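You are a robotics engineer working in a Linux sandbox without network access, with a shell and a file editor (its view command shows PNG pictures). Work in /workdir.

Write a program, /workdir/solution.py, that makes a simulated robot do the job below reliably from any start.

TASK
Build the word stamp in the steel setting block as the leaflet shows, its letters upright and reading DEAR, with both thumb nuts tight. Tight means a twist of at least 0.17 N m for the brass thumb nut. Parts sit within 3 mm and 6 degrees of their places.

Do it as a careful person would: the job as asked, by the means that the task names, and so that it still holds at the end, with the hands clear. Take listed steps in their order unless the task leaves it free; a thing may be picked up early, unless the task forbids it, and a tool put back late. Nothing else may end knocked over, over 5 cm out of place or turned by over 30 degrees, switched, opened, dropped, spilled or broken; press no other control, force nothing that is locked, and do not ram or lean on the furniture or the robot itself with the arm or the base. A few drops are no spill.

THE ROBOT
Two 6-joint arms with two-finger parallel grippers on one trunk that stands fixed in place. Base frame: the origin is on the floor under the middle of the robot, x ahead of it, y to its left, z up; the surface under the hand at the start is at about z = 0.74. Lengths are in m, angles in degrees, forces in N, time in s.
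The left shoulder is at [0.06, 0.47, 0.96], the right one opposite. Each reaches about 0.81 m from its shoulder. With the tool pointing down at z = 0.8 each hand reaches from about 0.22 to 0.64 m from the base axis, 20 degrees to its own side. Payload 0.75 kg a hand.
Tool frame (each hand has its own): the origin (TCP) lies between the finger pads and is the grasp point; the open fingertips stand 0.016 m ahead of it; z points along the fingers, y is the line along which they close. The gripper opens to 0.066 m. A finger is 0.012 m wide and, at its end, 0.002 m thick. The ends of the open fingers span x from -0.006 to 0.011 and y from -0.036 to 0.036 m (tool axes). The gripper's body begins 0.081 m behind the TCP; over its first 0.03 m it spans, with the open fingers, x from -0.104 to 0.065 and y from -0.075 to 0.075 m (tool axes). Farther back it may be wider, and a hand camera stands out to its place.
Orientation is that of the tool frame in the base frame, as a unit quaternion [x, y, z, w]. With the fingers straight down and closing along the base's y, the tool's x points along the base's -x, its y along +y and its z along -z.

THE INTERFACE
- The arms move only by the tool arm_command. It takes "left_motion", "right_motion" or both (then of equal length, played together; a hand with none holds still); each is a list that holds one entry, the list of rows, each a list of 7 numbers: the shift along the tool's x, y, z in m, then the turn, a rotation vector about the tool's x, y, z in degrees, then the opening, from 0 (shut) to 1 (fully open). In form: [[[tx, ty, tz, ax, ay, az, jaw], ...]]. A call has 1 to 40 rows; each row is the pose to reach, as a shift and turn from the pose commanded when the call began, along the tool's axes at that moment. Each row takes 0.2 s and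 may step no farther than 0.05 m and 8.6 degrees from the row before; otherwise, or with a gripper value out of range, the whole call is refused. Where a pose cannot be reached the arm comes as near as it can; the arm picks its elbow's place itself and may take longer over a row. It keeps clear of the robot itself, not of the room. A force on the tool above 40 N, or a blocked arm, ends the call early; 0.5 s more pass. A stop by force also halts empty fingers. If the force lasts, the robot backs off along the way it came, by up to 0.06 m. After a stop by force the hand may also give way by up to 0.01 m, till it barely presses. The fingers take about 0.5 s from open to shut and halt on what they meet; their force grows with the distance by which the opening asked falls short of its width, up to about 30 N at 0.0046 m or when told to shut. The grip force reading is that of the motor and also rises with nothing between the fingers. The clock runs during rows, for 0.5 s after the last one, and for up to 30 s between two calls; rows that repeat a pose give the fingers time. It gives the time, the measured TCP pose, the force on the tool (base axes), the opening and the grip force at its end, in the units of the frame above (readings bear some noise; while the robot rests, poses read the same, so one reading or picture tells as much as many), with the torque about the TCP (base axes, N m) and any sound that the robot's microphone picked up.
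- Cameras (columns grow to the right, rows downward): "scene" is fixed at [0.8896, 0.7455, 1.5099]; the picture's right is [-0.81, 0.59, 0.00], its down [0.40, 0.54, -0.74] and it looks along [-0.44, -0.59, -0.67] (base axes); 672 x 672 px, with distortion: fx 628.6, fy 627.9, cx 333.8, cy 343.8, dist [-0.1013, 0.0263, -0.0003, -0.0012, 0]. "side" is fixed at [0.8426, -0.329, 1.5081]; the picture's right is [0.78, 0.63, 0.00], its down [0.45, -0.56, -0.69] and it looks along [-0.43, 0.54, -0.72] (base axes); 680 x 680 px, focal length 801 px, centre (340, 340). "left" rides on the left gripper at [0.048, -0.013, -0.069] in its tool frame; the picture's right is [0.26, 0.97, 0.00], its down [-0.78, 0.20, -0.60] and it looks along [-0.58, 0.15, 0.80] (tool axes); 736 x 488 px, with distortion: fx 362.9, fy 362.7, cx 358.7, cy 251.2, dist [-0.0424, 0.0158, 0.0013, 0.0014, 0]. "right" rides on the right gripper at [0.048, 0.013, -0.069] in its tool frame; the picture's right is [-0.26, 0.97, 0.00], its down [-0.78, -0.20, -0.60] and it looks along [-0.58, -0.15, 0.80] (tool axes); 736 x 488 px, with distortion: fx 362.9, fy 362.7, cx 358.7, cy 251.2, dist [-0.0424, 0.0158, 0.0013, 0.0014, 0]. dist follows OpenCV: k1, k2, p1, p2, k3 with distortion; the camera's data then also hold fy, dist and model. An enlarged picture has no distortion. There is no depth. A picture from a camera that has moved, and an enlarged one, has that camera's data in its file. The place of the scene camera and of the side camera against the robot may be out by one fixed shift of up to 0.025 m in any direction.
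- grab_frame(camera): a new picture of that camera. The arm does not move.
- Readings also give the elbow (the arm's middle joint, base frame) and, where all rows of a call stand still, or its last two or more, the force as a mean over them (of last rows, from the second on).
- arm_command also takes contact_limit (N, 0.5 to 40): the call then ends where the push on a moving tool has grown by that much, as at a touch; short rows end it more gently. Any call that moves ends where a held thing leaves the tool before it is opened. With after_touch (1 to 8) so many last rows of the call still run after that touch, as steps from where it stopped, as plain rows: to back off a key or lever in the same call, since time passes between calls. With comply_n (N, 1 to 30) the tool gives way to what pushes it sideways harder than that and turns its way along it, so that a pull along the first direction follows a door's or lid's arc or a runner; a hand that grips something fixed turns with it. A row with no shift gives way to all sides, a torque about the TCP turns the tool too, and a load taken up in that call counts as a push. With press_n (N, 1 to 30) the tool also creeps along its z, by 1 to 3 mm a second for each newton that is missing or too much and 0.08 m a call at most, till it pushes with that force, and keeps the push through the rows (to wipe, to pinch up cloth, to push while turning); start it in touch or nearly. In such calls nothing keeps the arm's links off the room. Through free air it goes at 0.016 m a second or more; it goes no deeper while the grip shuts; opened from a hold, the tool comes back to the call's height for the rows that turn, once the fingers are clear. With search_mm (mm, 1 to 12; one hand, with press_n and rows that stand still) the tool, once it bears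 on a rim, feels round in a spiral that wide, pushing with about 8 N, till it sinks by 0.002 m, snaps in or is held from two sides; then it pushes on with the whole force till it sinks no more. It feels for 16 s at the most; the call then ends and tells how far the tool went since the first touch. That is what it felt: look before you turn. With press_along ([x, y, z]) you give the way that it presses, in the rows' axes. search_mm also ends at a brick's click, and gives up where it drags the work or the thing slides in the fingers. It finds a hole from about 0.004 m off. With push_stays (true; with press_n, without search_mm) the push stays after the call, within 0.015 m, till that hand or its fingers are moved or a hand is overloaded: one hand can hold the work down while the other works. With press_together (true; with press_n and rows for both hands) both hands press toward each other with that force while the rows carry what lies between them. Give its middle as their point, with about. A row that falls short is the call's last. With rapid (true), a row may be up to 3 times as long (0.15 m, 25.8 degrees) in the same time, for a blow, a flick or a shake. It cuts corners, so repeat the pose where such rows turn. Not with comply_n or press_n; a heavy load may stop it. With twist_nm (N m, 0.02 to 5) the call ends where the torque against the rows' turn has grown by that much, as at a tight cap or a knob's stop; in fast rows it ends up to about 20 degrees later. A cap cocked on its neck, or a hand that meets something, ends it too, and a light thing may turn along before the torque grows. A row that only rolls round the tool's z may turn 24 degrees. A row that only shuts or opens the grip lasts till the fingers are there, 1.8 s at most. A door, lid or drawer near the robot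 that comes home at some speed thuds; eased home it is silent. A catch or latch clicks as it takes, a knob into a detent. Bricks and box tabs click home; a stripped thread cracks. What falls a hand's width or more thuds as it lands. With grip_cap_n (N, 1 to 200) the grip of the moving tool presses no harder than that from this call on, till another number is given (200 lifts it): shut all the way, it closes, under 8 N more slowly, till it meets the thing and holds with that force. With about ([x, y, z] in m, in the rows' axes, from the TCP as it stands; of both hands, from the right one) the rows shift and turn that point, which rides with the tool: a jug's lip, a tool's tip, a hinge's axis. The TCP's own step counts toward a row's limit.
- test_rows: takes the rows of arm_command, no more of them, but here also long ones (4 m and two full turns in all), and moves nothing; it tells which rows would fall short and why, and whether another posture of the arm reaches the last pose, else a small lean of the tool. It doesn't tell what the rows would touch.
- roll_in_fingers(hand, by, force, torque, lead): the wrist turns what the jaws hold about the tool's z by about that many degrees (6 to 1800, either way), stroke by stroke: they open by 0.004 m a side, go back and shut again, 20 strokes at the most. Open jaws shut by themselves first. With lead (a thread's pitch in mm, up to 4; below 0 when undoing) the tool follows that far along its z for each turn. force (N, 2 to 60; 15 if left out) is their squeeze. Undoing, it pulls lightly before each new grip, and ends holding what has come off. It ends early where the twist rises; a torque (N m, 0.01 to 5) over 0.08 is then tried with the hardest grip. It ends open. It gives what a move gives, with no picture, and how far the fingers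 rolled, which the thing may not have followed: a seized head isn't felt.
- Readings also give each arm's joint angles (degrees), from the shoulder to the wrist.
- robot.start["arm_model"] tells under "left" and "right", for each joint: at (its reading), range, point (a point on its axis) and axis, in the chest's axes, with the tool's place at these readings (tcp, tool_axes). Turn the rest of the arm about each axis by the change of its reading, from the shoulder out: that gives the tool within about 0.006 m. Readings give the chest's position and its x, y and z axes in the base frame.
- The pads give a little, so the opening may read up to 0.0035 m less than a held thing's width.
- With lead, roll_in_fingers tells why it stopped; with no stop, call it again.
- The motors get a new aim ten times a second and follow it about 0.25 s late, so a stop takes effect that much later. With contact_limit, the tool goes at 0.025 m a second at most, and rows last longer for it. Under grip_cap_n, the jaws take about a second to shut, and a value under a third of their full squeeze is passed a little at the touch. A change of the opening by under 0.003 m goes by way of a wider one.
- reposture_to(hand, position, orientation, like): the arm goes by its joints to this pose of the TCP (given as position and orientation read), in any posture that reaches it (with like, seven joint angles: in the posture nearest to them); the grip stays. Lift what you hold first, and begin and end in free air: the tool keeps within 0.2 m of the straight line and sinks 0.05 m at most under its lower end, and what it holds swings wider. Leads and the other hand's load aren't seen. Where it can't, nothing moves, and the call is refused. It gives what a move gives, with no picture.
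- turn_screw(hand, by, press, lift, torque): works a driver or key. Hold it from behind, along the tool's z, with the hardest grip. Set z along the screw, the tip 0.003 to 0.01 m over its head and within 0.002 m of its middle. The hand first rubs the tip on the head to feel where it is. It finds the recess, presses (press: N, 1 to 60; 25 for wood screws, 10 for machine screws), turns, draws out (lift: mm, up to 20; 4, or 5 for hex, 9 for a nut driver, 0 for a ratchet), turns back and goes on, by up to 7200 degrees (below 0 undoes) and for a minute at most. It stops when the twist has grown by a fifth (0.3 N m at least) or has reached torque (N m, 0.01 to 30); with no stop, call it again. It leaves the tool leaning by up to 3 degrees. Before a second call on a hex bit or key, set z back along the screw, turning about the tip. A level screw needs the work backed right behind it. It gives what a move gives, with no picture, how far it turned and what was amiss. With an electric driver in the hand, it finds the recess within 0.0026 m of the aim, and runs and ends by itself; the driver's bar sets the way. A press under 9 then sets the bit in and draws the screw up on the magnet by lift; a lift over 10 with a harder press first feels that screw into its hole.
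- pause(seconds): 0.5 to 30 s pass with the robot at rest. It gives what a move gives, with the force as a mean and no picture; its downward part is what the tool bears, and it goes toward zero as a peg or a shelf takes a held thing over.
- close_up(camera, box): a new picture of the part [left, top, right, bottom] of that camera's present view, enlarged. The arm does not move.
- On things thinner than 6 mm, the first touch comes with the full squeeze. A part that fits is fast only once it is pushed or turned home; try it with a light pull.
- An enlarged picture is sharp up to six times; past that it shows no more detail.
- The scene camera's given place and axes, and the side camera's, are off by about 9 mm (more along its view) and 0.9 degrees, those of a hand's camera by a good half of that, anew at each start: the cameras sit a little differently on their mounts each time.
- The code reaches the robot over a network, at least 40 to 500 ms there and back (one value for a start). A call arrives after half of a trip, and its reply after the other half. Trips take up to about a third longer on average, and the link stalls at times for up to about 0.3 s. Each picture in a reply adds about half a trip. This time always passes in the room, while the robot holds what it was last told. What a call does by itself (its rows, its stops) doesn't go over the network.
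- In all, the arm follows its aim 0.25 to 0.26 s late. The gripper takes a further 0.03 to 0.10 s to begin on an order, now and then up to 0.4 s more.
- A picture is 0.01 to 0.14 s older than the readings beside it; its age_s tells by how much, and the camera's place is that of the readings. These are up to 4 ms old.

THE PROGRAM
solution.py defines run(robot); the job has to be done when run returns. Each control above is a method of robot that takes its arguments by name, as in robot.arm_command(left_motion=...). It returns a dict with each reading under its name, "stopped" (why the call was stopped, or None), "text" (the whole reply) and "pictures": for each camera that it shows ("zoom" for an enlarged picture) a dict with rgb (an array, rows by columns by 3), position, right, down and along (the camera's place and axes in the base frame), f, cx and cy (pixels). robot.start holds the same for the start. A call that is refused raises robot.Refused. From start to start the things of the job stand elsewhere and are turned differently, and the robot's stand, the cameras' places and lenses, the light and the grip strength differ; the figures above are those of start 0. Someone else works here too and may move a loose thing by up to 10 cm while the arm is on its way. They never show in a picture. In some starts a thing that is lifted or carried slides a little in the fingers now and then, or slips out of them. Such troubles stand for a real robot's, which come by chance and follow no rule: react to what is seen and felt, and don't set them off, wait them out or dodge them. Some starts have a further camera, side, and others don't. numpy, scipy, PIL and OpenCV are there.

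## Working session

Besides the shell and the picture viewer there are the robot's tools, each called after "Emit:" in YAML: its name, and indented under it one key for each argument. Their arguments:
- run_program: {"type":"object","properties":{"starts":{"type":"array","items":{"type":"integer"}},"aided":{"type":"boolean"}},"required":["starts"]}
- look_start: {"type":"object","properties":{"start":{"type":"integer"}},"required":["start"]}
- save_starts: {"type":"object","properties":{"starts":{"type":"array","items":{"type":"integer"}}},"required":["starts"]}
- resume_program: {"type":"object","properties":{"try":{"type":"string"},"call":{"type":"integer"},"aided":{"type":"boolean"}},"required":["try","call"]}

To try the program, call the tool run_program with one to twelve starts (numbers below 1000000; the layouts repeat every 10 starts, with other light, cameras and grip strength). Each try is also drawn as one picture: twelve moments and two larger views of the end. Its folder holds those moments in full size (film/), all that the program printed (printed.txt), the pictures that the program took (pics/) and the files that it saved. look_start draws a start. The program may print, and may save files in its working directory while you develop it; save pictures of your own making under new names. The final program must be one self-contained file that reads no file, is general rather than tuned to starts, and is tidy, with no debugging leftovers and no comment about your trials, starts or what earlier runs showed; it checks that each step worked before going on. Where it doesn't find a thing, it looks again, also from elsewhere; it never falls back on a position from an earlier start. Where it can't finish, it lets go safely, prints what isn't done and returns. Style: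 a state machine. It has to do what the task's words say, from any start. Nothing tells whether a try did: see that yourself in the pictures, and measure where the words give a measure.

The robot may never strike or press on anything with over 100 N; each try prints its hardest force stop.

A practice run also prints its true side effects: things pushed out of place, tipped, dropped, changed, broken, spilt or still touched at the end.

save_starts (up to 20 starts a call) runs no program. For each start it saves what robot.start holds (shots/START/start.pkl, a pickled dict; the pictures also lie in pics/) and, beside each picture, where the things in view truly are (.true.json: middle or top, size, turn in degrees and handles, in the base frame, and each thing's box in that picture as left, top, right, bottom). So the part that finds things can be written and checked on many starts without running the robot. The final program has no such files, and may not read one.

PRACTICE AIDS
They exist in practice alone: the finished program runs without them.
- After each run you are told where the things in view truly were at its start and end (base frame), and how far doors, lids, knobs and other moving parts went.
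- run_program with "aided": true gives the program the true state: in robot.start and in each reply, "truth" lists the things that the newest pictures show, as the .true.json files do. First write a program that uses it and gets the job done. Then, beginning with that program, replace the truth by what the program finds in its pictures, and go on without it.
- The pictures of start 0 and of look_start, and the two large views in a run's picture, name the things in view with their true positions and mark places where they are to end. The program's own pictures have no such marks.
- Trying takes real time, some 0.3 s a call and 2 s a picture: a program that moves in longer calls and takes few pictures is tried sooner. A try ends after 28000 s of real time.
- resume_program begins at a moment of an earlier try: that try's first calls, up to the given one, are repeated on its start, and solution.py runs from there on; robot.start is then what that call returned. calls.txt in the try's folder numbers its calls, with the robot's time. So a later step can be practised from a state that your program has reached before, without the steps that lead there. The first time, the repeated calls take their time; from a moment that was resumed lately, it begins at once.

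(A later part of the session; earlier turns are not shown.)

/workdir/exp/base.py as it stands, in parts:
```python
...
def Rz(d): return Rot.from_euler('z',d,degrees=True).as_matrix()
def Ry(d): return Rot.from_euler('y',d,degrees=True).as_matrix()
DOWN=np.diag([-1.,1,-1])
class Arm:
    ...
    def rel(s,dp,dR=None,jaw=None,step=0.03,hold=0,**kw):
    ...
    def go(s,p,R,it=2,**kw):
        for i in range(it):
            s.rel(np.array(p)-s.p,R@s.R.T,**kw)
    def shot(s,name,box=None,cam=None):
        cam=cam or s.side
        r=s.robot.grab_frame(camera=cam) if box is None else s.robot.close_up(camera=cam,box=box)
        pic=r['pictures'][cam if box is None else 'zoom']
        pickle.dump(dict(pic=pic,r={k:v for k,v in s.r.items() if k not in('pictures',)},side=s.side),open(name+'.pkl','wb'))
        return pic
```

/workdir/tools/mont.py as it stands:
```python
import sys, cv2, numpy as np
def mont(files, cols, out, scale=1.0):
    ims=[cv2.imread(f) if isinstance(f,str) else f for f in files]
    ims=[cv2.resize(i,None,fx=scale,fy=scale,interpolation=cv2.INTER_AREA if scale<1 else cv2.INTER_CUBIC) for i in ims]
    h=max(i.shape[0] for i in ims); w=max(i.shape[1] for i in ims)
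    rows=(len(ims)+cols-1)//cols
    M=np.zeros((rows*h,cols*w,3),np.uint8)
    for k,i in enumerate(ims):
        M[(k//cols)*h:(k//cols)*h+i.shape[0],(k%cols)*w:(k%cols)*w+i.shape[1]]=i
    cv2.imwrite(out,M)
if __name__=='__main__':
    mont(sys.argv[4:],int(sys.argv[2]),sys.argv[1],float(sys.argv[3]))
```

Emit:
run_program:
  starts: [1]

```text
start 1: the program ran to its end; ended at 66 s after 69 calls; force stops 0; side effects: none; picture: runs/003_start1/film.png
truly, at the start (base frame, m): steel setting block middle [0.456, 0.107, 0.748], turned -94.0 degrees; letter frame middle [0.28, -0.066, 0.765], turned -71.0 degrees; letter block middle [0.45, -0.036, 0.756], turned 113.0 degrees; letter block middle [0.439, 0.238, 0.756], turned -27.0 degrees; letter block middle [0.49, 0.248, 0.756], turned -174.0 degrees; letter block middle [0.44, 0.286, 0.756], turned -19.0 degrees; red stamp handle middle [0.308, 0.11, 0.768], turned -100.0 degrees; brass thumb nut middle [0.319, 0.267, 0.747], turned -33.0 degrees; brass thumb nut middle [0.372, 0.214, 0.747], turned -50.0 degrees; white end cap middle [0.315, -0.165, 0.75], turned 90.0 degrees; stamp leaflet middle [0.378, 0.535, 0.873], turned -88.0 degrees; teal cipher disc middle [0.39, -0.155, 0.746], turned 12.0 degrees; steel knurled nut middle [0.312, -0.24, 0.747], turned 90.0 degrees; yellow cipher disc middle [0.47, -0.155, 0.746], turned 137.0 degrees; red cipher disc middle [0.39, -0.235, 0.746], turned -176.0 degrees; used-up tape core middle [0.545, 0.27, 0.749], turned 90.0 degrees
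truly, at the end (base frame, m): steel setting block middle [0.456, 0.107, 0.748], turned -94.0 degrees; letter frame middle [0.28, -0.066, 0.765], turned -71.0 degrees; letter block middle [0.45, -0.036, 0.756], turned 113.0 degrees; letter block middle [0.439, 0.238, 0.756], turned -27.0 degrees; letter block middle [0.49, 0.248, 0.756], turned -174.0 degrees; letter block middle [0.44, 0.286, 0.756], turned -19.0 degrees; red stamp handle middle [0.308, 0.11, 0.768], turned -100.0 degrees; brass thumb nut middle [0.319, 0.267, 0.747], turned -33.0 degrees; brass thumb nut middle [0.372, 0.214, 0.747], turned -50.0 degrees; tape spool middle [0.617, 0.112, 0.784], turned 160.0 degrees; tape roll middle [0.621, 0.11, 0.783], turned 160.0 degrees; colored pencil middle [0.621, 0.027, 0.827], turned 89.0 degrees; colored pencil middle [0.621, 0.019, 0.826], turned 90.0 degrees; tape dispenser middle [0.618, 0.112, 0.768], turned 160.0 degrees; pencil middle [0.621, 0.011, 0.827], turned 91.0 degrees; used-up tape core middle [0.545, 0.27, 0.749], turned 90.0 degrees
-2.   2.3 -2. ]
[ 0.1 -1.2  1.1] [ 0.   0.   0.  -0.2  0.   0.1  0.1] [-2.3  1.6 -1.1]
[ 0.5 -1.2  1.4] [ 0.1  0.   0.  -0.4  0.   0.2  0. ] [-3.   3.  -1.2]
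[-0.1 -1.   0.9] [ 0.1  0.   0.  -0.2  0.   0.1  0.1] [-3.6  3.  -1.5]
[ 0.2 -1.1  1.3] [ 0.1  0.   0.  -0.2  0.   0.1  0.1] [-3.7  4.1 -0.6]
[ 0.1 -1.3  1.5] [ 0.   0.   0.  -0.3  0.   0.1  0.1] [-4.3  5.  -1.2]
axis 2 1
[-0.8 -0.2  0.2] [ 0.1  0.   0.  -0.1  0.   0.2  0. ] [-4.7  3.6 -0.6]
[-0.3  0.2  0.2] [0.  0.  0.  0.  0.  0.2 0. ] [-3.5  3.4 -0.8]
[ 0.5 -0.3  1. ] [ 0.   0.   0.  -0.2  0.   0.1  0. ] [-4.   3.4 -0.4]
[0.  0.1 0.1] [ 0.   0.   0.  -0.1  0.   0.1  0. ] [-2.4  2.5 -0.9]
[-0.2 -0.1  0.6] [ 0.   0.   0.  -0.1  0.   0.2  0. ] [-3.4  3.9 -0.9]
[ 0.1 -0.1  0.4] [ 0.   0.   0.  -0.1  0.   0.1  0. ] [-3.   2.9 -1.3]
[-0.1  0.2  0.2] [0.  0.  0.  0.  0.  0.1 0. ] [-2.2  3.2 -0.9]
[-0.1  0.1  0.2] [ 0.   0.   0.  -0.1  0.   0.1  0. ] [-1.6  1.4 -1.4]
[ 0.  -0.1  0.1] [0. 0. 0. 0. 0. 0. 0.] [-0.9  1.5 -0.5]
[ 0.2 -0.3  1.2] [ 0.   0.   0.  -0.3  0.   0.4  0. ] [-1.8  1.7 -1.7]
axis 2 -1
[0.  0.  0.1] [0. 0. 0. 0. 0. 0. 0.] [-0.3  0.1 -0.6]
[ 0.1 -0.1  0.1] [0. 0. 0. 0. 0. 0. 0.] [ 0.5 -0.2  0.2]
[ 0.  -0.1  0.1] [0. 0. 0. 0. 0. 0. 0.] [ 0.8 -0.2 -0.4]
[ 0.3 -0.3  0. ] [ 0.1  0.   0.   0.   0.  -0.2  0. ] [ 0.9 -0.8  0.8]
[ 0.1 -0.2  0.3] [0. 0. 0. 0. 0. 0. 0.] [-0.5  0.9 -0.1]
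[ 0.9 -0.4  0. ] [ 0.   0.   0.   0.   0.  -0.3  0. ] [ 1.7 -1.8  0.5]
[-0.1  0.  -0.1] [0. 0. 0. 0. 0. 0. 0.] [-0.8  0.   1.3]
[ 0.3 -0.3 -0.1] [ 0.   0.   0.   0.1  0.  -0.1  0. ] [0.5 0.3 1.3]
[ 0.3 -0.3 -0.4] [ 0.   0.   0.   0.   0.  -0.3  0. ] [ 1.5 -2.2  0.7]
[-0.1  0.  -0.2] [0. 0. 0. 0. 0. 0. 0.] [-0.1  0.7 -0.1]
clock: 66.2
left_position: [0.4395, 0.1073, 0.8616]
left_orientation: [0.002, 1.0, 0.001, 0.001]
left_ft_force: [-0.5, 0.1, 1.2]
left_mean force: [-0.12, 0.07, 1.27]
left_wrist_torque: [0.09, 0.09, 0.01]
left_gripper_width: 0.0661
left_gripper_force: 0.1
left_joint angles: [43.8, 40.1, 0.0, 67.4, -0.2, 72.6, 43.5]
left_elbow: [0.2311, 0.3047, 1.1513]
right_position: [0.287, -0.0057, 0.9512]
right_orientation: [-0.004, 1.0, -0.005, -0.004]
right_ft_force: [-0.7, -0.6, 0.8]
right_mean force: [0.21, 0.11, 0.01]
right_wrist_torque: [0.0, 0.02, -0.05]
right_gripper_width: 0.0658
right_gripper_force: 0.1
right_joint angles: [63.9, 34.8, 0.0, 59.2, 0.1, 86.7, 63.5]
right_elbow: [0.1564, -0.2703, 1.1713]
chest position: [-0.0001, -0.0001, 0.96]
chest axes: [[1.0, 0.0, 0.0], [0.0, 1.0, 0.0], [0.0, 0.0, 1.0]]
```

```bash
cd /workdir; head -95 runs/003_start1/printed.txt | cut -c1-220; ls runs/003_start1/pics | head -20
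```

```text
clock: 1.6
left_position: [0.3949, 0.2654, 1.0581]
left_orientation: [0.002, 1.0, 0.004, -0.004]
left_ft_force: [-3.6, 2.8, -3.2]
left_wrist_torque: [-0.07, -0.12, 0.02]
left_gripper_width: 0.0661
left_gripper_force: 0.0
left_joint angles: [31.5, 6.8, 0.0, 81.8, -0.1, 92.0, 31.2]
left_elbow: [0.1417, 0.4205, 1.2511]
right_position: [0.2872, -0.0058, 0.9509]
right_orientation: [-0.003, 1.0, -0.007, -0.003]
right_ft_force: [1.4, 2.1, 0.7]
right_wrist_torque: [-0.14, 0.07, 0.01]
right_gripper_width: 0.0658
right_gripper_force: 0.1
right_joint angles: [63.9, 34.9, 0.0, 59.1, 0.1, 86.9, 63.5]
right_elbow: [0.1564, -0.2703, 1.1713]
left joints allow a turn about the tool's z of: [200.0, -140.0]
chest position: [-0.0001, -0.0001, 0.96]
chest axes: [[1.0, 0.0, 0.0], [0.0, 1.0, 0.0], [0.0, 0.0, 1.0]]
['stopped', 'text', 'clock', 'left_position', 'left_orientation', 'left_ft_force', 'left_wrist_torque', 'left_gripper_width', 'left_gripper_force', 'left_joint angles', 'left_elbow', 'right_position', 'right_orientation'
err [-0.2  1.5  0.6] [0.2292 0.4584 0.2292] [43.5 40.4  0.  67.   0.2 73.2 43.7] [-4.1  5.1 -0.3] 5.6 1.4505257606506348
err [ 2.2 -0.9  0.4] [-0.3438 -0.1146  0.2292] [43.5 40.5  0.  66.8  0.2 72.4 43.7] [-0.7 -0.5  1.9] 6.5 1.6674761772155762
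err [ 0.6 -1.7 -0.1] [ 0.     -0.3438 -0.2292] [43.8 40.5  0.  66.9 -0.2 72.4 43.6] [ 2.3 -2.   0.1] 7.5 0.8149974346160889
err [-1.1  0.  -2.6] [ 0.2292  0.     -0.2292] [43.8 40.5  0.  67.4 -0.2 72.3 43.6] [ 2.7 -3.3  0.3] 8.4 0.6904590129852295
axis 0 1
[-0.1  0.1 -0.2] [ 0.   0.   0.   0.1  0.  -0.1  0. ] [ 1.4 -1.1 -0.4]
[0. 0. 0.] [0. 0. 0. 0. 0. 0. 0.] [ 0.5 -0.4  0.1]
[0.3 0.3 0. ] [0.  0.  0.  0.  0.  0.1 0. ] [-2.2  2.3 -0.2]
[ 1.1 -0.6  1.3] [ 0.   0.   0.  -0.3  0.   0.  -0.1] [-4.9  5.  -1.7]
[ 1.2 -0.3  1.5] [-0.1  0.   0.  -0.4  0.   0.2  0. ] [-5.2  5.3 -1. ]
[0.7 0.1 0.3] [-0.1  0.1  0.  -0.1  0.   0.  -0.1] [-5.2  5.  -0.2]
[1.7 0.9 0.4] [-0.2  0.1  0.  -0.2  0.   0.2 -0.1] [-4.9  5.  -0.2]
[ 0.6 -0.3 -0.7] [ 0.   0.1  0.  -0.2  0.   0.  -0.1] [-5.2  4.2  0.3]
[0.7 0.3 0.1] [-0.1  0.2  0.  -0.2  0.   0.1  0. ] [-4.8  5.   0. ]
[ 1.1  0.1 -0.1] [-0.1  0.1  0.  -0.3  0.   0.2 -0.1] [-5.2  4.7 -0.5]
axis 0 -1
[0.3 0.  0. ] [ 0.   0.   0.  -0.1  0.   0.   0. ] [-2.3  3.3  0.2]
[0.1 0.  0. ] [0.  0.1 0.  0.  0.  0.  0. ] [-2.6  2.8  0.1]
[ 0.   0.  -0.1] [0. 0. 0. 0. 0. 0. 0.] [ 1.  -0.2  0.5]
[-0.6  0.5 -0.9] [ 0.   0.   0.   0.2  0.  -0.1  0. ] [ 0.7 -0.4  0.2]
[-0.5 -0.2 -0.3] [0.1 0.  0.  0.1 0.  0.  0. ] [ 2.5 -1.8  0.4]
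[-0.7 -0.1 -0.4] [0.  0.  0.  0.  0.  0.  0.1] [ 3.6 -1.6  0.3]
[-1.   0.2 -1. ] [0.1 0.  0.  0.2 0.  0.  0. ] [ 2.9 -2.6  1. ]
[-2.   0.5 -1.7] [ 0.1 -0.1  0.   0.4  0.  -0.1  0.1] [ 4.2 -4.1  0. ]
[-1.3  0.2 -1.4] [ 0.1  0.   0.   0.3  0.  -0.1  0.1] [ 4.6 -2.9 -0.7]
[-1.5  0.3 -1.8] [ 0.1  0.   0.   0.4  0.  -0.1  0.1] [ 4.4 -4.4 -0.6]
axis 1 1
[-0.3  0.5 -0.6] [ 0.   0.   0.   0.2  0.  -0.1  0. ] [ 5.3 -6.  -0.8]
[-0.9  0.6 -1.3] [ 0.   0.   0.   0.3  0.  -0.2  0. ] [ 5.7 -4.6  0. ]
[0.  0.1 0.1] [ 0.  -0.1  0.   0.   0.   0.   0. ] [ 4.7 -5.8 -0.6]
[-0.8  0.8 -1.6] [ 0.   0.   0.   0.4  0.  -0.1  0. ] [ 5.8 -6.  -1.3]
[ 0.   0.5 -0.4] [-0.1  0.   0.   0.1  0.  -0.1  0. ] [ 6.8 -6.7 -0.9]
[ 0.1  2.  -0.2] [-0.1 -0.3  0.   0.5  0.  -0.3 -0.2] [ 6.2 -6.1 -2.2]
[-0.3  0.9  0.7] [-0.1 -0.3  0.   0.4  0.  -0.1  0. ] [ 5.9 -5.7 -0.6]
[ 0.1  0.8 -0.4] [-0.1  0.   0.   0.2  0.  -0.1 -0.1] [ 6.3 -6.4 -1.6]
[ 0.2  0.8 -0.4] [ 0.   0.   0.   0.1  0.  -0.1 -0.1] [ 6.2 -5.9 -1. ]
[-0.5  1.3 -0.2] [-0.1 -0.3  0.   0.5  0.  -0.3  0. ] [ 6.1 -6.  -0.9]
axis 1 -1
[0.4 0.3 0.5] [-0.1  0.   0.   0.   0.   0.  -0.1] [ 3.1 -2.7 -1.4]
[0.1 0.  0.3] [ 0.  -0.1  0.   0.   0.   0.   0. ] [-0.2  0.9 -1.7]
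[ 0.2 -0.1  0.3] [0. 0. 0. 0. 0. 0. 0.] [ 0.2  1.7 -2.2]
[ 0.6 -1.1  1.3] [ 0.1  0.   0.  -0.3  0.   0.1  0. ] [-2.4  2.2 -2.2]
[-0.1 -1.   1.5] [ 0.1  0.   0.  -0.2  0.   0.1  0.1] [-2.   2.3 -2. ]
[ 0.1 -1.2  1.1] [ 0.   0.   0.  -0.2  0.   0.1  0.1] [-2.3  1.6 -1.1]
[ 0.5 -1.2  1.4] [ 0.1  0.   0.  -0.4  0.   0.2  0. ] [-3.   3.  -1.2]
[-0.1 -1.   0.9] [ 0.1  0.   0.  -0.2  0.   0.1  0.1] [-3.6  3.  -1.5]
[ 0.2 -1.1  1.3] [ 0.1  0.   0.  -0.2  0.   0.1  0.1] [-3.7  4.1 -0.6]
[ 0.1 -1.3  1.5] [ 0.   0.   0.  -0.3  0.   0.1  0.1] [-4.3  5.  -1.2]
axis 2 1
[-0.8 -0.2  0.2] [ 0.1  0.   0.  -0.1  0.   0.2  0. ] [-4.7  3.6 -0.6]
[-0.3  0.2  0.2] [0.  0.  0.  0.  0.  0.2 0. ] [-3.5  3.4 -0.8]
[ 0.5 -0.3  1. ] [ 0.   0.   0.  -0.2  0.   0.1  0. ] [-4.   3.4 -0.4]
[0.  0.1 0.1] [ 0.   0.   0.  -0.1  0.   0.1  0. ] [-2.4  2.5 -0.9]
[-0.2 -0.1  0.6] [ 0.   0.   0.  -0.1  0.   0.2  0. ] [-3.4  3.9 -0.9]
[ 0.1 -0.1  0.4] [ 0.   0.   0.  -0.1  0.   0.1  0. ] [-3.   2.9 -1.3]
[-0.1  0.2  0.2] [0.  0.  0.  0.  0.  0.1 0. ] [-2.2  3.2 -0.9]
[-0.1  0.1  0.2] [ 0.   0.   0.  -0.1  0.   0.1  0. ] [-1.6  1.4 -1.4]
[ 0.  -0.1  0.1] [0. 0. 0. 0. 0. 0. 0.] [-0.9  1.5 -0.5]
[ 0.2 -0.3  1.2] [ 0.   0.   0.  -0.3  0.   0.4  0. ] [-1.8  1.7 -1.7]
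axis 2 -1
[0.  0.  0.1] [0. 0. 0. 0. 0. 0. 0.] [-0.3  0.1 -0.6]
[ 0.1 -0.1  0.1] [0. 0. 0. 0. 0. 0. 0.] [ 0.5 -0.2  0.2]
[ 0.  -0.1  0.1] [0. 0. 0. 0. 0. 0. 0.] [ 0.8 -0.2 -0.4]
[ 0.3 -0.3  0. ] [ 0.1  0.   0.   0.   0.  -0.2  0. ] [ 0.9 -0.8  0.8]
[ 0.1 -0.2  0.3] [0. 0. 0. 0. 0. 0. 0.] [-0.5  0.9 -0.1]
[ 0.9 -0.4  0. ] [ 0.   0.   0.   0.   0.  -0.3  0. ] [ 1.7 -1.8  0.5]
[-0.1  0.  -0.1] [0. 0. 0. 0. 0. 0. 0.] [-0.8  0.   1.3]
[ 0.3 -0.3 -0.1] [ 0.   0.   0.   0.1  0.  -0.1  0. ] [0.5 0.3 1.3]
[ 0.3 -0.3 -0.4] [ 0.   0.   0.   0.   0.  -0.3  0. ] [ 1.5 -2.2  0.7]
[-0.1  0.  -0.2] [0. 0. 0. 0. 0. 0. 0.] [-0.1  0.7 -0.1]
clock: 66.2
left_position: [0.4395, 0.1073, 0.8616]
left_orientation: [0.002, 1.0, 0.001, 0.001]
left_ft_force: [-0.5, 0.1, 1.2]
000_left.json
000_left.png
000_right.json
000_right.png
000_scene.json
000_scene.png
000_side.json
000_side.png
008_left.json
008_left.png
079_left.json
079_left.png
```

```bash
cd /workdir; sed -n 21p runs/003_start1/printed.txt | cut -c200-; cat exp/base.py > solution.py; cat >> solution.py <<'E'
def run(robot):
    A=Arm(robot,'left')
    A.rel([0,-0.1,0.03])
    A.go([0.36,0.12,1.04],DOWN,it=1)
    k=0
    for yaw in (0,-45,-90,-135,-90,0,45,90):
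      for z in (0.86,0.80):
        A.go([0.456,0.107,z],Rz(yaw)@DOWN,it=1)
        A.shot('blk%02d'%k); k+=1
        print(yaw,z,A.p,A.q,A.r.get("left joints allow a turn about the tool's z of"))
      A.go([0.456,0.107,0.86],Rz(yaw)@DOWN,it=1)
    def look(name,P,yaw,pitch,dist,zoom):
        # camera axis through P
        R=Rz(yaw)@Ry(pitch)@DOWN
        al=R@np.array([-0.58,0.15,0.80]); c=np.array(P)-al*dist
        p=c-R@np.array([0.048,-0.013,-0.069])
        A.go([*A.p[:2],0.88],A.R,it=1); A.go([*p[:2],0.88],R,it=1); A.go(p,R,it=1)
        print(name,p,A.p)
        w=736/zoom/2;h=488/zoom/2
        A.shot(name+'_f'); A.shot(name,[int(359-w),int(251-h),int(359+w),int(251+h)])
    look('zblk',[0.456,0.107,0.75],0,25,0.2,2)
    look('zE',[0.439,0.238,0.76],-45,25,0.16,4)
    look('znut',[0.372,0.214,0.75],-45,25,0.16,5)
    look('znut2',[0.372,0.214,0.75],-100,-20,0.2,5)
    look('zhan',[0.308,0.11,0.76],-10,25,0.2,2)
    look('zfr',[0.28,-0.066,0.76],10,25,0.2,2)
    B=Arm(robot,'right')
    for j in (0.6,0.35,0.0):
        A.rel([0,0,0],jaw=j,hold=3); print(A.r['left_gripper_width'],A.r['left_gripper_force']); A.shot('jaw%02d'%(j*100))
E
```

```text
, 'right_orientation', 'right_ft_force', 'right_wrist_torque', 'right_gripper_width', 'right_gripper_force', 'right_joint angles', 'right_elbow', "left joints allow a turn about the tool's z of", 'chest position', 'chest axes', 'pictures'] [] 1.483926773071289
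```

Emit:
run_program:
  starts: [11]

```text
start 11: the program ran to its end; ended at 102 s after 78 calls; force stops 0; side effects: none; picture: runs/004_start11/film.png
truly, at the start (base frame, m): steel setting block middle [0.456, 0.107, 0.748], turned -94.0 degrees; letter frame middle [0.28, -0.066, 0.765], turned -71.0 degrees; letter block middle [0.45, -0.036, 0.756], turned 113.0 degrees; letter block middle [0.439, 0.237, 0.756], turned -27.0 degrees; letter block middle [0.49, 0.248, 0.756], turned -174.0 degrees; letter block middle [0.44, 0.286, 0.756], turned -19.0 degrees; red stamp handle middle [0.308, 0.11, 0.768], turned -100.0 degrees; brass thumb nut middle [0.319, 0.267, 0.747], turned -33.0 degrees; brass thumb nut middle [0.372, 0.214, 0.747], turned -50.0 degrees; stamp leaflet middle [0.378, 0.535, 0.873], turned -89.0 degrees; used-up tape core middle [0.545, 0.27, 0.749], turned 90.0 degrees; ink pad lid middle [0.571, 0.36, 0.743], turned to 178.0 degrees (shut 0.0, open 178.0); white end cap middle [0.315, -0.165, 0.75], turned 90.0 degrees; paste tub middle [0.58, 0.48, 0.755], turned 90.0 degrees; teal cipher disc middle [0.39, -0.155, 0.746], turned 12.0 degrees; ink pad middle [0.646, 0.36, 0.746], turned 90.0 degrees
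truly, at the end (base frame, m): steel setting block middle [0.456, 0.107, 0.748], turned -94.0 degrees; letter frame middle [0.28, -0.066, 0.765], turned -71.0 degrees; letter block middle [0.45, -0.036, 0.756], turned 113.0 degrees; letter block middle [0.439, 0.237, 0.756], turned -27.0 degrees; letter block middle [0.49, 0.248, 0.756], turned -174.0 degrees; letter block middle [0.44, 0.286, 0.756], turned -19.0 degrees; red stamp handle middle [0.308, 0.11, 0.768], turned -100.0 degrees; brass thumb nut middle [0.319, 0.267, 0.747], turned -33.0 degrees; brass thumb nut middle [0.372, 0.214, 0.747], turned -50.0 degrees; white end cap middle [0.315, -0.165, 0.75], turned 90.0 degrees; teal cipher disc middle [0.39, -0.155, 0.746], turned 12.0 degrees; steel knurled nut middle [0.312, -0.24, 0.747], turned 90.0 degrees; yellow cipher disc middle [0.47, -0.155, 0.746], turned 137.0 degrees; red cipher disc middle [0.39, -0.235, 0.746], turned -176.0 degrees; purple cipher disc middle [0.47, -0.235, 0.746], turned -82.0 degrees; colored pencil middle [0.621, 0.027, 0.827], turned 89.0 degrees
truly, parts that move: ink pad lid turns from 0 (shut) to 178 (open) degrees: 178 at the start, 178 to 178 on the way, 178 at the end
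0 0.86 [0.4577 0.1104 0.8594] [42.1 43.1  0.  62.2  0.1 75.2 42.2] [210.0, -130.0]
0 0.8 [0.4582 0.1034 0.806 ] [42.6 47.2  0.  65.3  0.1 66.5 42.5] [210.0, -130.0]
-45 0.86 [0.4565 0.106  0.8636] [42.6 42.7  0.  62.2 -0.1 74.8 -2.1] [170.0, -170.0]
-45 0.8 [0.4603 0.1022 0.8178] [42.6 46.2  0.  64.7 -0.1 67.5 -2.6] [170.0, -170.0]
-90 0.86 [0.4554 0.1083 0.8616] [ 42.5  42.4   0.   63.1   0.   74.4 -46.9] [120.0, -220.0]
-90 0.8 [0.462  0.1013 0.817 ] [ 42.5  46.5   0.   64.3  -0.1  67.4 -47.7] [120.0, -220.0]
-135 0.86 [0.4558 0.1071 0.8657] [ 42.5  42.3   0.   62.5   0.   74.9 -92.4] [80.0, -260.0]
-135 0.8 [0.4593 0.1045 0.8162] [ 42.5  45.7   0.   66.   -0.1  66.5 -92.4] [80.0, -260.0]
-90 0.86 [0.4562 0.1058 0.8604] [ 42.5  43.4   0.   61.4   0.2  75.5 -47.9] [120.0, -220.0]
-90 0.8 [0.4632 0.1001 0.8218] [ 42.5  46.4   0.   63.6   0.   68.1 -47.6] [120.0, -220.0]
0 0.86 [0.4565 0.108  0.8601] [42.5 43.   0.  62.2 -0.3 75.  42.9] [210.0, -130.0]
0 0.8 [0.4603 0.1026 0.8192] [42.6 46.   0.  64.9  0.  67.4 42.6] [210.0, -130.0]
45 0.86 [0.4549 0.107  0.8603] [42.6 43.1  0.  62.   0.1 75.4 87.5] [260.0, -80.0]
45 0.8 [0.4618 0.1006 0.8227] [42.6 45.9  0.  64.4  0.1 67.6 87.5] [260.0, -80.0]
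90 0.86 [0.4549 0.1089 0.8607] [ 42.5  42.6   0.   62.9  -0.1  74.8 132.2] [300.0, -40.0]
90 0.8 [0.4632 0.1014 0.8218] [ 42.5  46.2   0.   64.   -0.1  67.8 132.8] [300.0, -40.0]
zblk [0.4328 0.09   0.8612] [0.4327 0.0904 0.864 ]
zE [0.4201 0.2413 0.8324] [0.4239 0.2384 0.8446]
znut [0.3531 0.2173 0.8224] [0.3564 0.2143 0.8338]
znut2 [0.3718 0.3105 0.8123] [0.3738 0.3126 0.8188]
zhan [0.2822 0.0973 0.8712] [0.2841 0.0943 0.8747]
zfr [ 0.2601 -0.0868  0.8712] [0.2717 0.0309 0.8786]
0.0401 0.1
0.023 0.0
0.0 21.9
```

```bash
cd /workdir; cat > tools/pk.py <<'E'
import pickle,sys,cv2,numpy as np
sys.path.insert(0,'/workdir/tools')
from mont import mont
def load(f): return pickle.load(open(f,'rb'))
if __name__=='__main__':
    mont([load(f)['pic']['rgb'][:,:,::-1].copy() for f in sys.argv[4:]],int(sys.argv[2]),sys.argv[1],float(sys.argv[3]))
E
R=runs/004_start11; python3 tools/pk.py view/a.png 2 1 $R/{zblk,zE,znut,znut2,zhan,jaw35}.pkl; python3 tools/pk.py view/b.png 3 0.7 $R/{blk00,blk01,blk04,blk05,blk15,jaw00}.pkl; cat $R/calls.txt | head -20
```

```text
1 1.7 s arm_command
2 3.6 s arm_command
3 5.9 s arm_command
4 6.3 s grab_frame
5 7.9 s arm_command
6 8.3 s grab_frame
7 9.9 s arm_command
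8 12.0 s arm_command
9 12.4 s grab_frame
10 14.2 s arm_command
11 14.6 s grab_frame
12 16.2 s arm_command
13 18.4 s arm_command
14 18.8 s grab_frame
15 20.5 s arm_command
16 21.0 s grab_frame
17 22.6 s arm_command
18 24.9 s arm_command
19 25.3 s grab_frame
20 27.1 s arm_command
```

View /workdir/view/a.png

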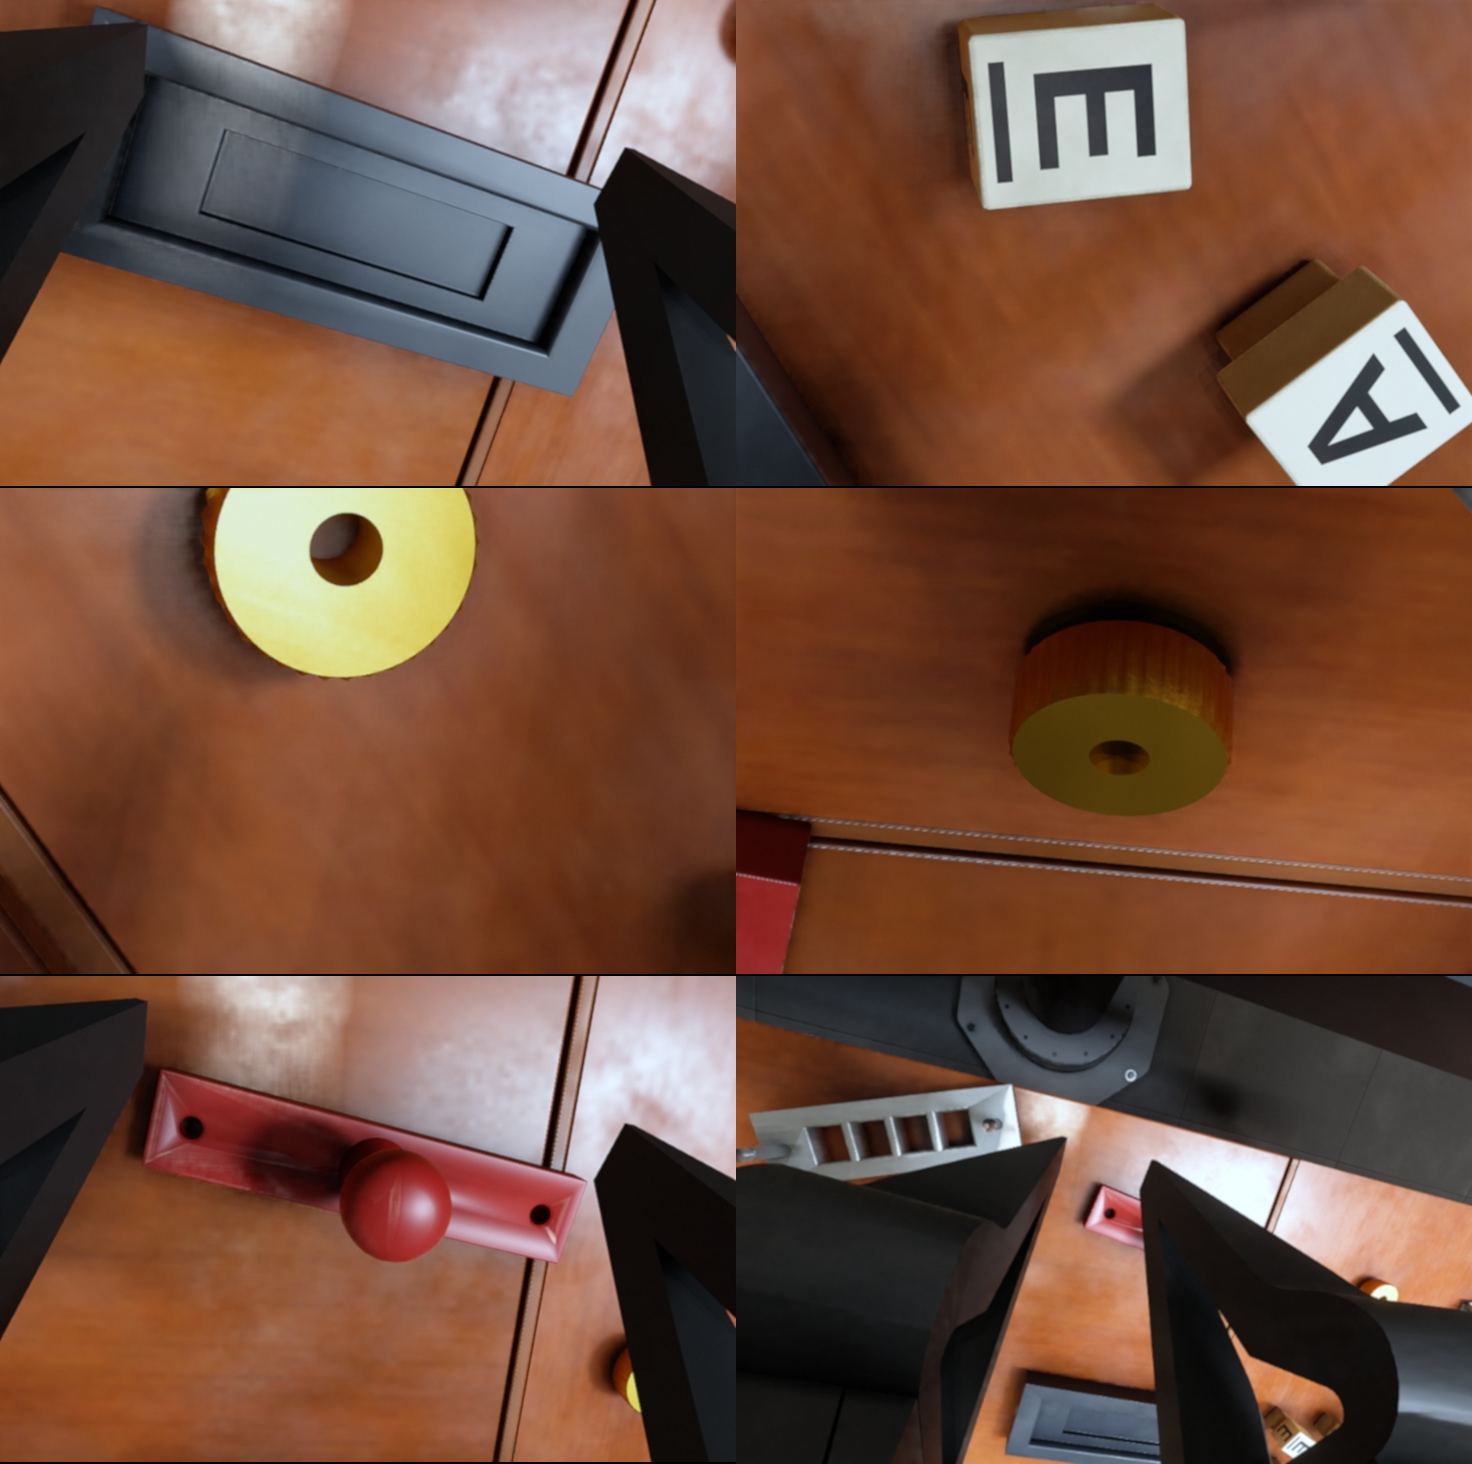

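View /workdir/view/b.png

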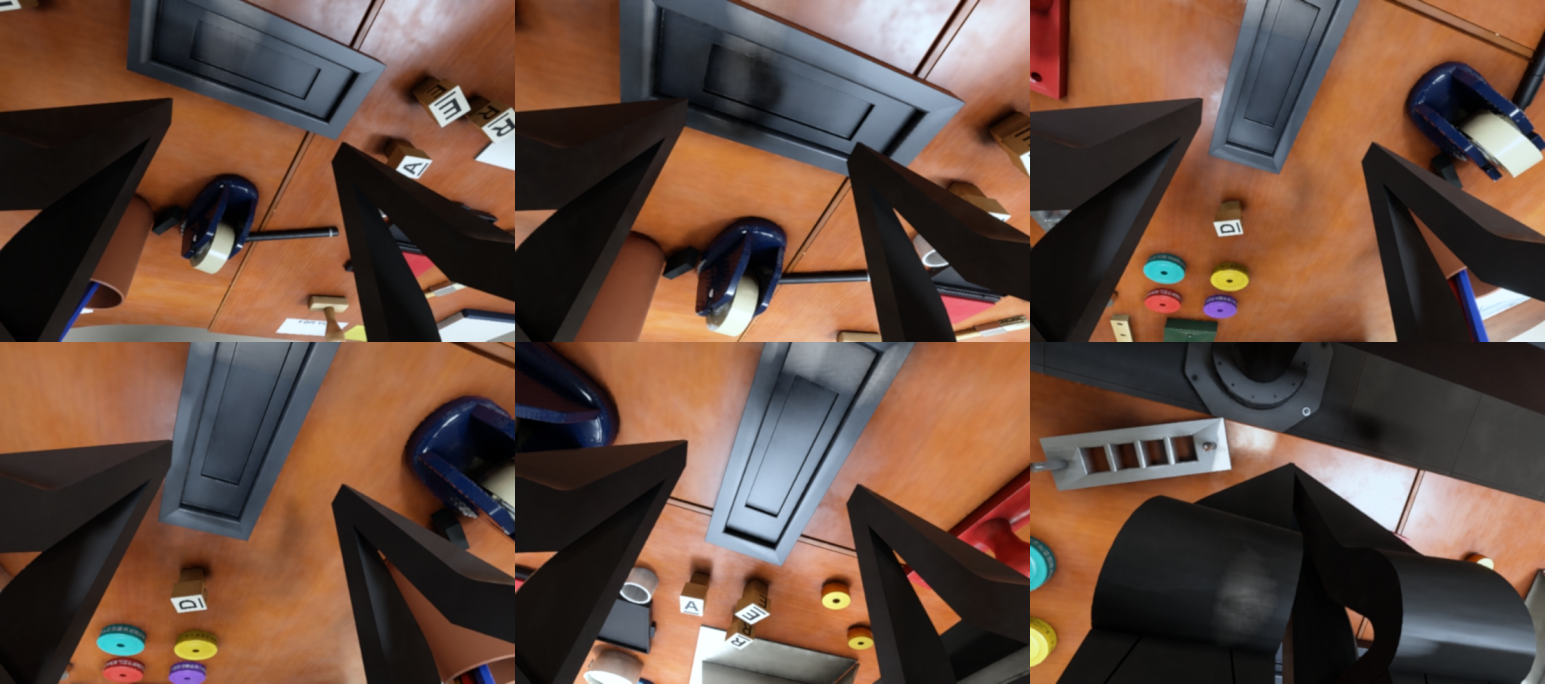

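```bash
cd /workdir; cat >> exp/base.py <<'E'
J6=[0,1,3,4,5,6]
def pose(R,p):
    T=np.eye(4);T[:3,:3]=R;T[:3,3]=p;return T
class Kin:
    def __init__(s,start,side):
        m=start['arm_model'][side]
        C=np.array(start['chest axes']); c=np.array(start['chest position'])
        C=np.eye(3); c=np.array([0,0,round(c[2],2)])
        s.q0=np.array(m['at'])[J6]; s.pt=np.array(m['point'])[J6]@C+c; s.ax=np.array(m['axis'])[J6]@C
        s.ax/=np.linalg.norm(s.ax,axis=1)[:,None]
        u,_,v=np.linalg.svd(np.array(m['tool_axes']).T)
        s.T0=pose(u@v,np.array(m['tcp'])@C+c); s.lim=np.array(m['range'])[J6]
    def chain(s,q):
        T=np.eye(4);P=[];W=[]
        for j in range(6):
            P.append(T[:3,:3]@s.pt[j]+T[:3,3]);W.append(T[:3,:3]@s.ax[j])
            R=cv2.Rodrigues(s.ax[j]*np.radians(q[j]-s.q0[j]))[0]
            T=T@pose(R,s.pt[j]-R@s.pt[j])
        return T@s.T0,np.array(P),np.array(W)
    def fk(s,q): return s.chain(q)[0]
    def jac(s,q):
        T,P,W=s.chain(q); return np.vstack([np.cross(W,T[:3,3]-P).T,W.T])
    def ik(s,T,q):
        q=np.array(q,float)
        for i in range(60):
            F=s.fk(q); e=np.r_[T[:3,3]-F[:3,3],cv2.Rodrigues(T[:3,:3]@F[:3,:3].T)[0].ravel()]
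            if np.abs(e).max()<1e-7: break
            J=s.jac(q); d=np.degrees(np.linalg.solve(J.T@J+1e-6*np.eye(6),J.T@e))
            q+=d*min(1,15/np.abs(d).max())
        return q
def rowof(Tc,T,jaw):
    D=np.linalg.inv(Tc)@T
    return [float(v) for v in [*D[:3,3],*Rot.from_matrix(D[:3,:3]).as_rotvec(degrees=True),jaw]]
E
cat exp/base.py > solution.py; cat >> solution.py <<'E'
def run(robot):
    A=Arm(robot,'left'); K=Kin(robot.start,'left')
    A.rel([0,-0.1,0.03])
    A.go([0.36,0.12,1.0],DOWN,it=1)
    Tc=pose(DOWN,[0.456,0.107,0.87])
    A.r=robot.reposture_to(hand='left',position=[0.456,0.107,0.87],orientation=[0,1,0,0]); print(A.r['text'])
    qc=K.ik(Tc,A.q[J6]); q0=qc.copy()
    log=[]
    def cmd(q,n=1,hold=0):
        nonlocal Tc,qc
        rows=[rowof(Tc,K.fk(qc+(q-qc)*k/n),1.0) for k in range(1,n+1)]
        A.r=robot.arm_command(left_motion=[rows+[rows[-1]]*hold]); Tc=K.fk(q); qc=q.copy()
        log.append(dict(qc=qc.copy(),r={k:v for k,v in A.r.items() if k not in('pictures','text')}))
    for j in range(6):
        for d in (3,3,3.3,3.6,3,2.5,2,1.5,1,0.5,0,-3,-3,0):
            q=q0.copy(); q[j]+=d
            cmd(q,2); print(j,d,np.round(qc-A.q[J6],2),A.f,A.r['left_wrist_torque'])
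    rng=np.random.default_rng(0)
    for k in range(60):
        cmd(q0+rng.uniform(-1,1,6)*[1.5,2.5,2.5,1.5,1.5,1.5],1+k%3,hold=(k%2)*3)
    pickle.dump((log,robot.start['arm_model'],{k:robot.start[k] for k in('arm_model','chest axes','chest position')}),open('log.pkl','wb'))
E
```

```text
(no output)
```

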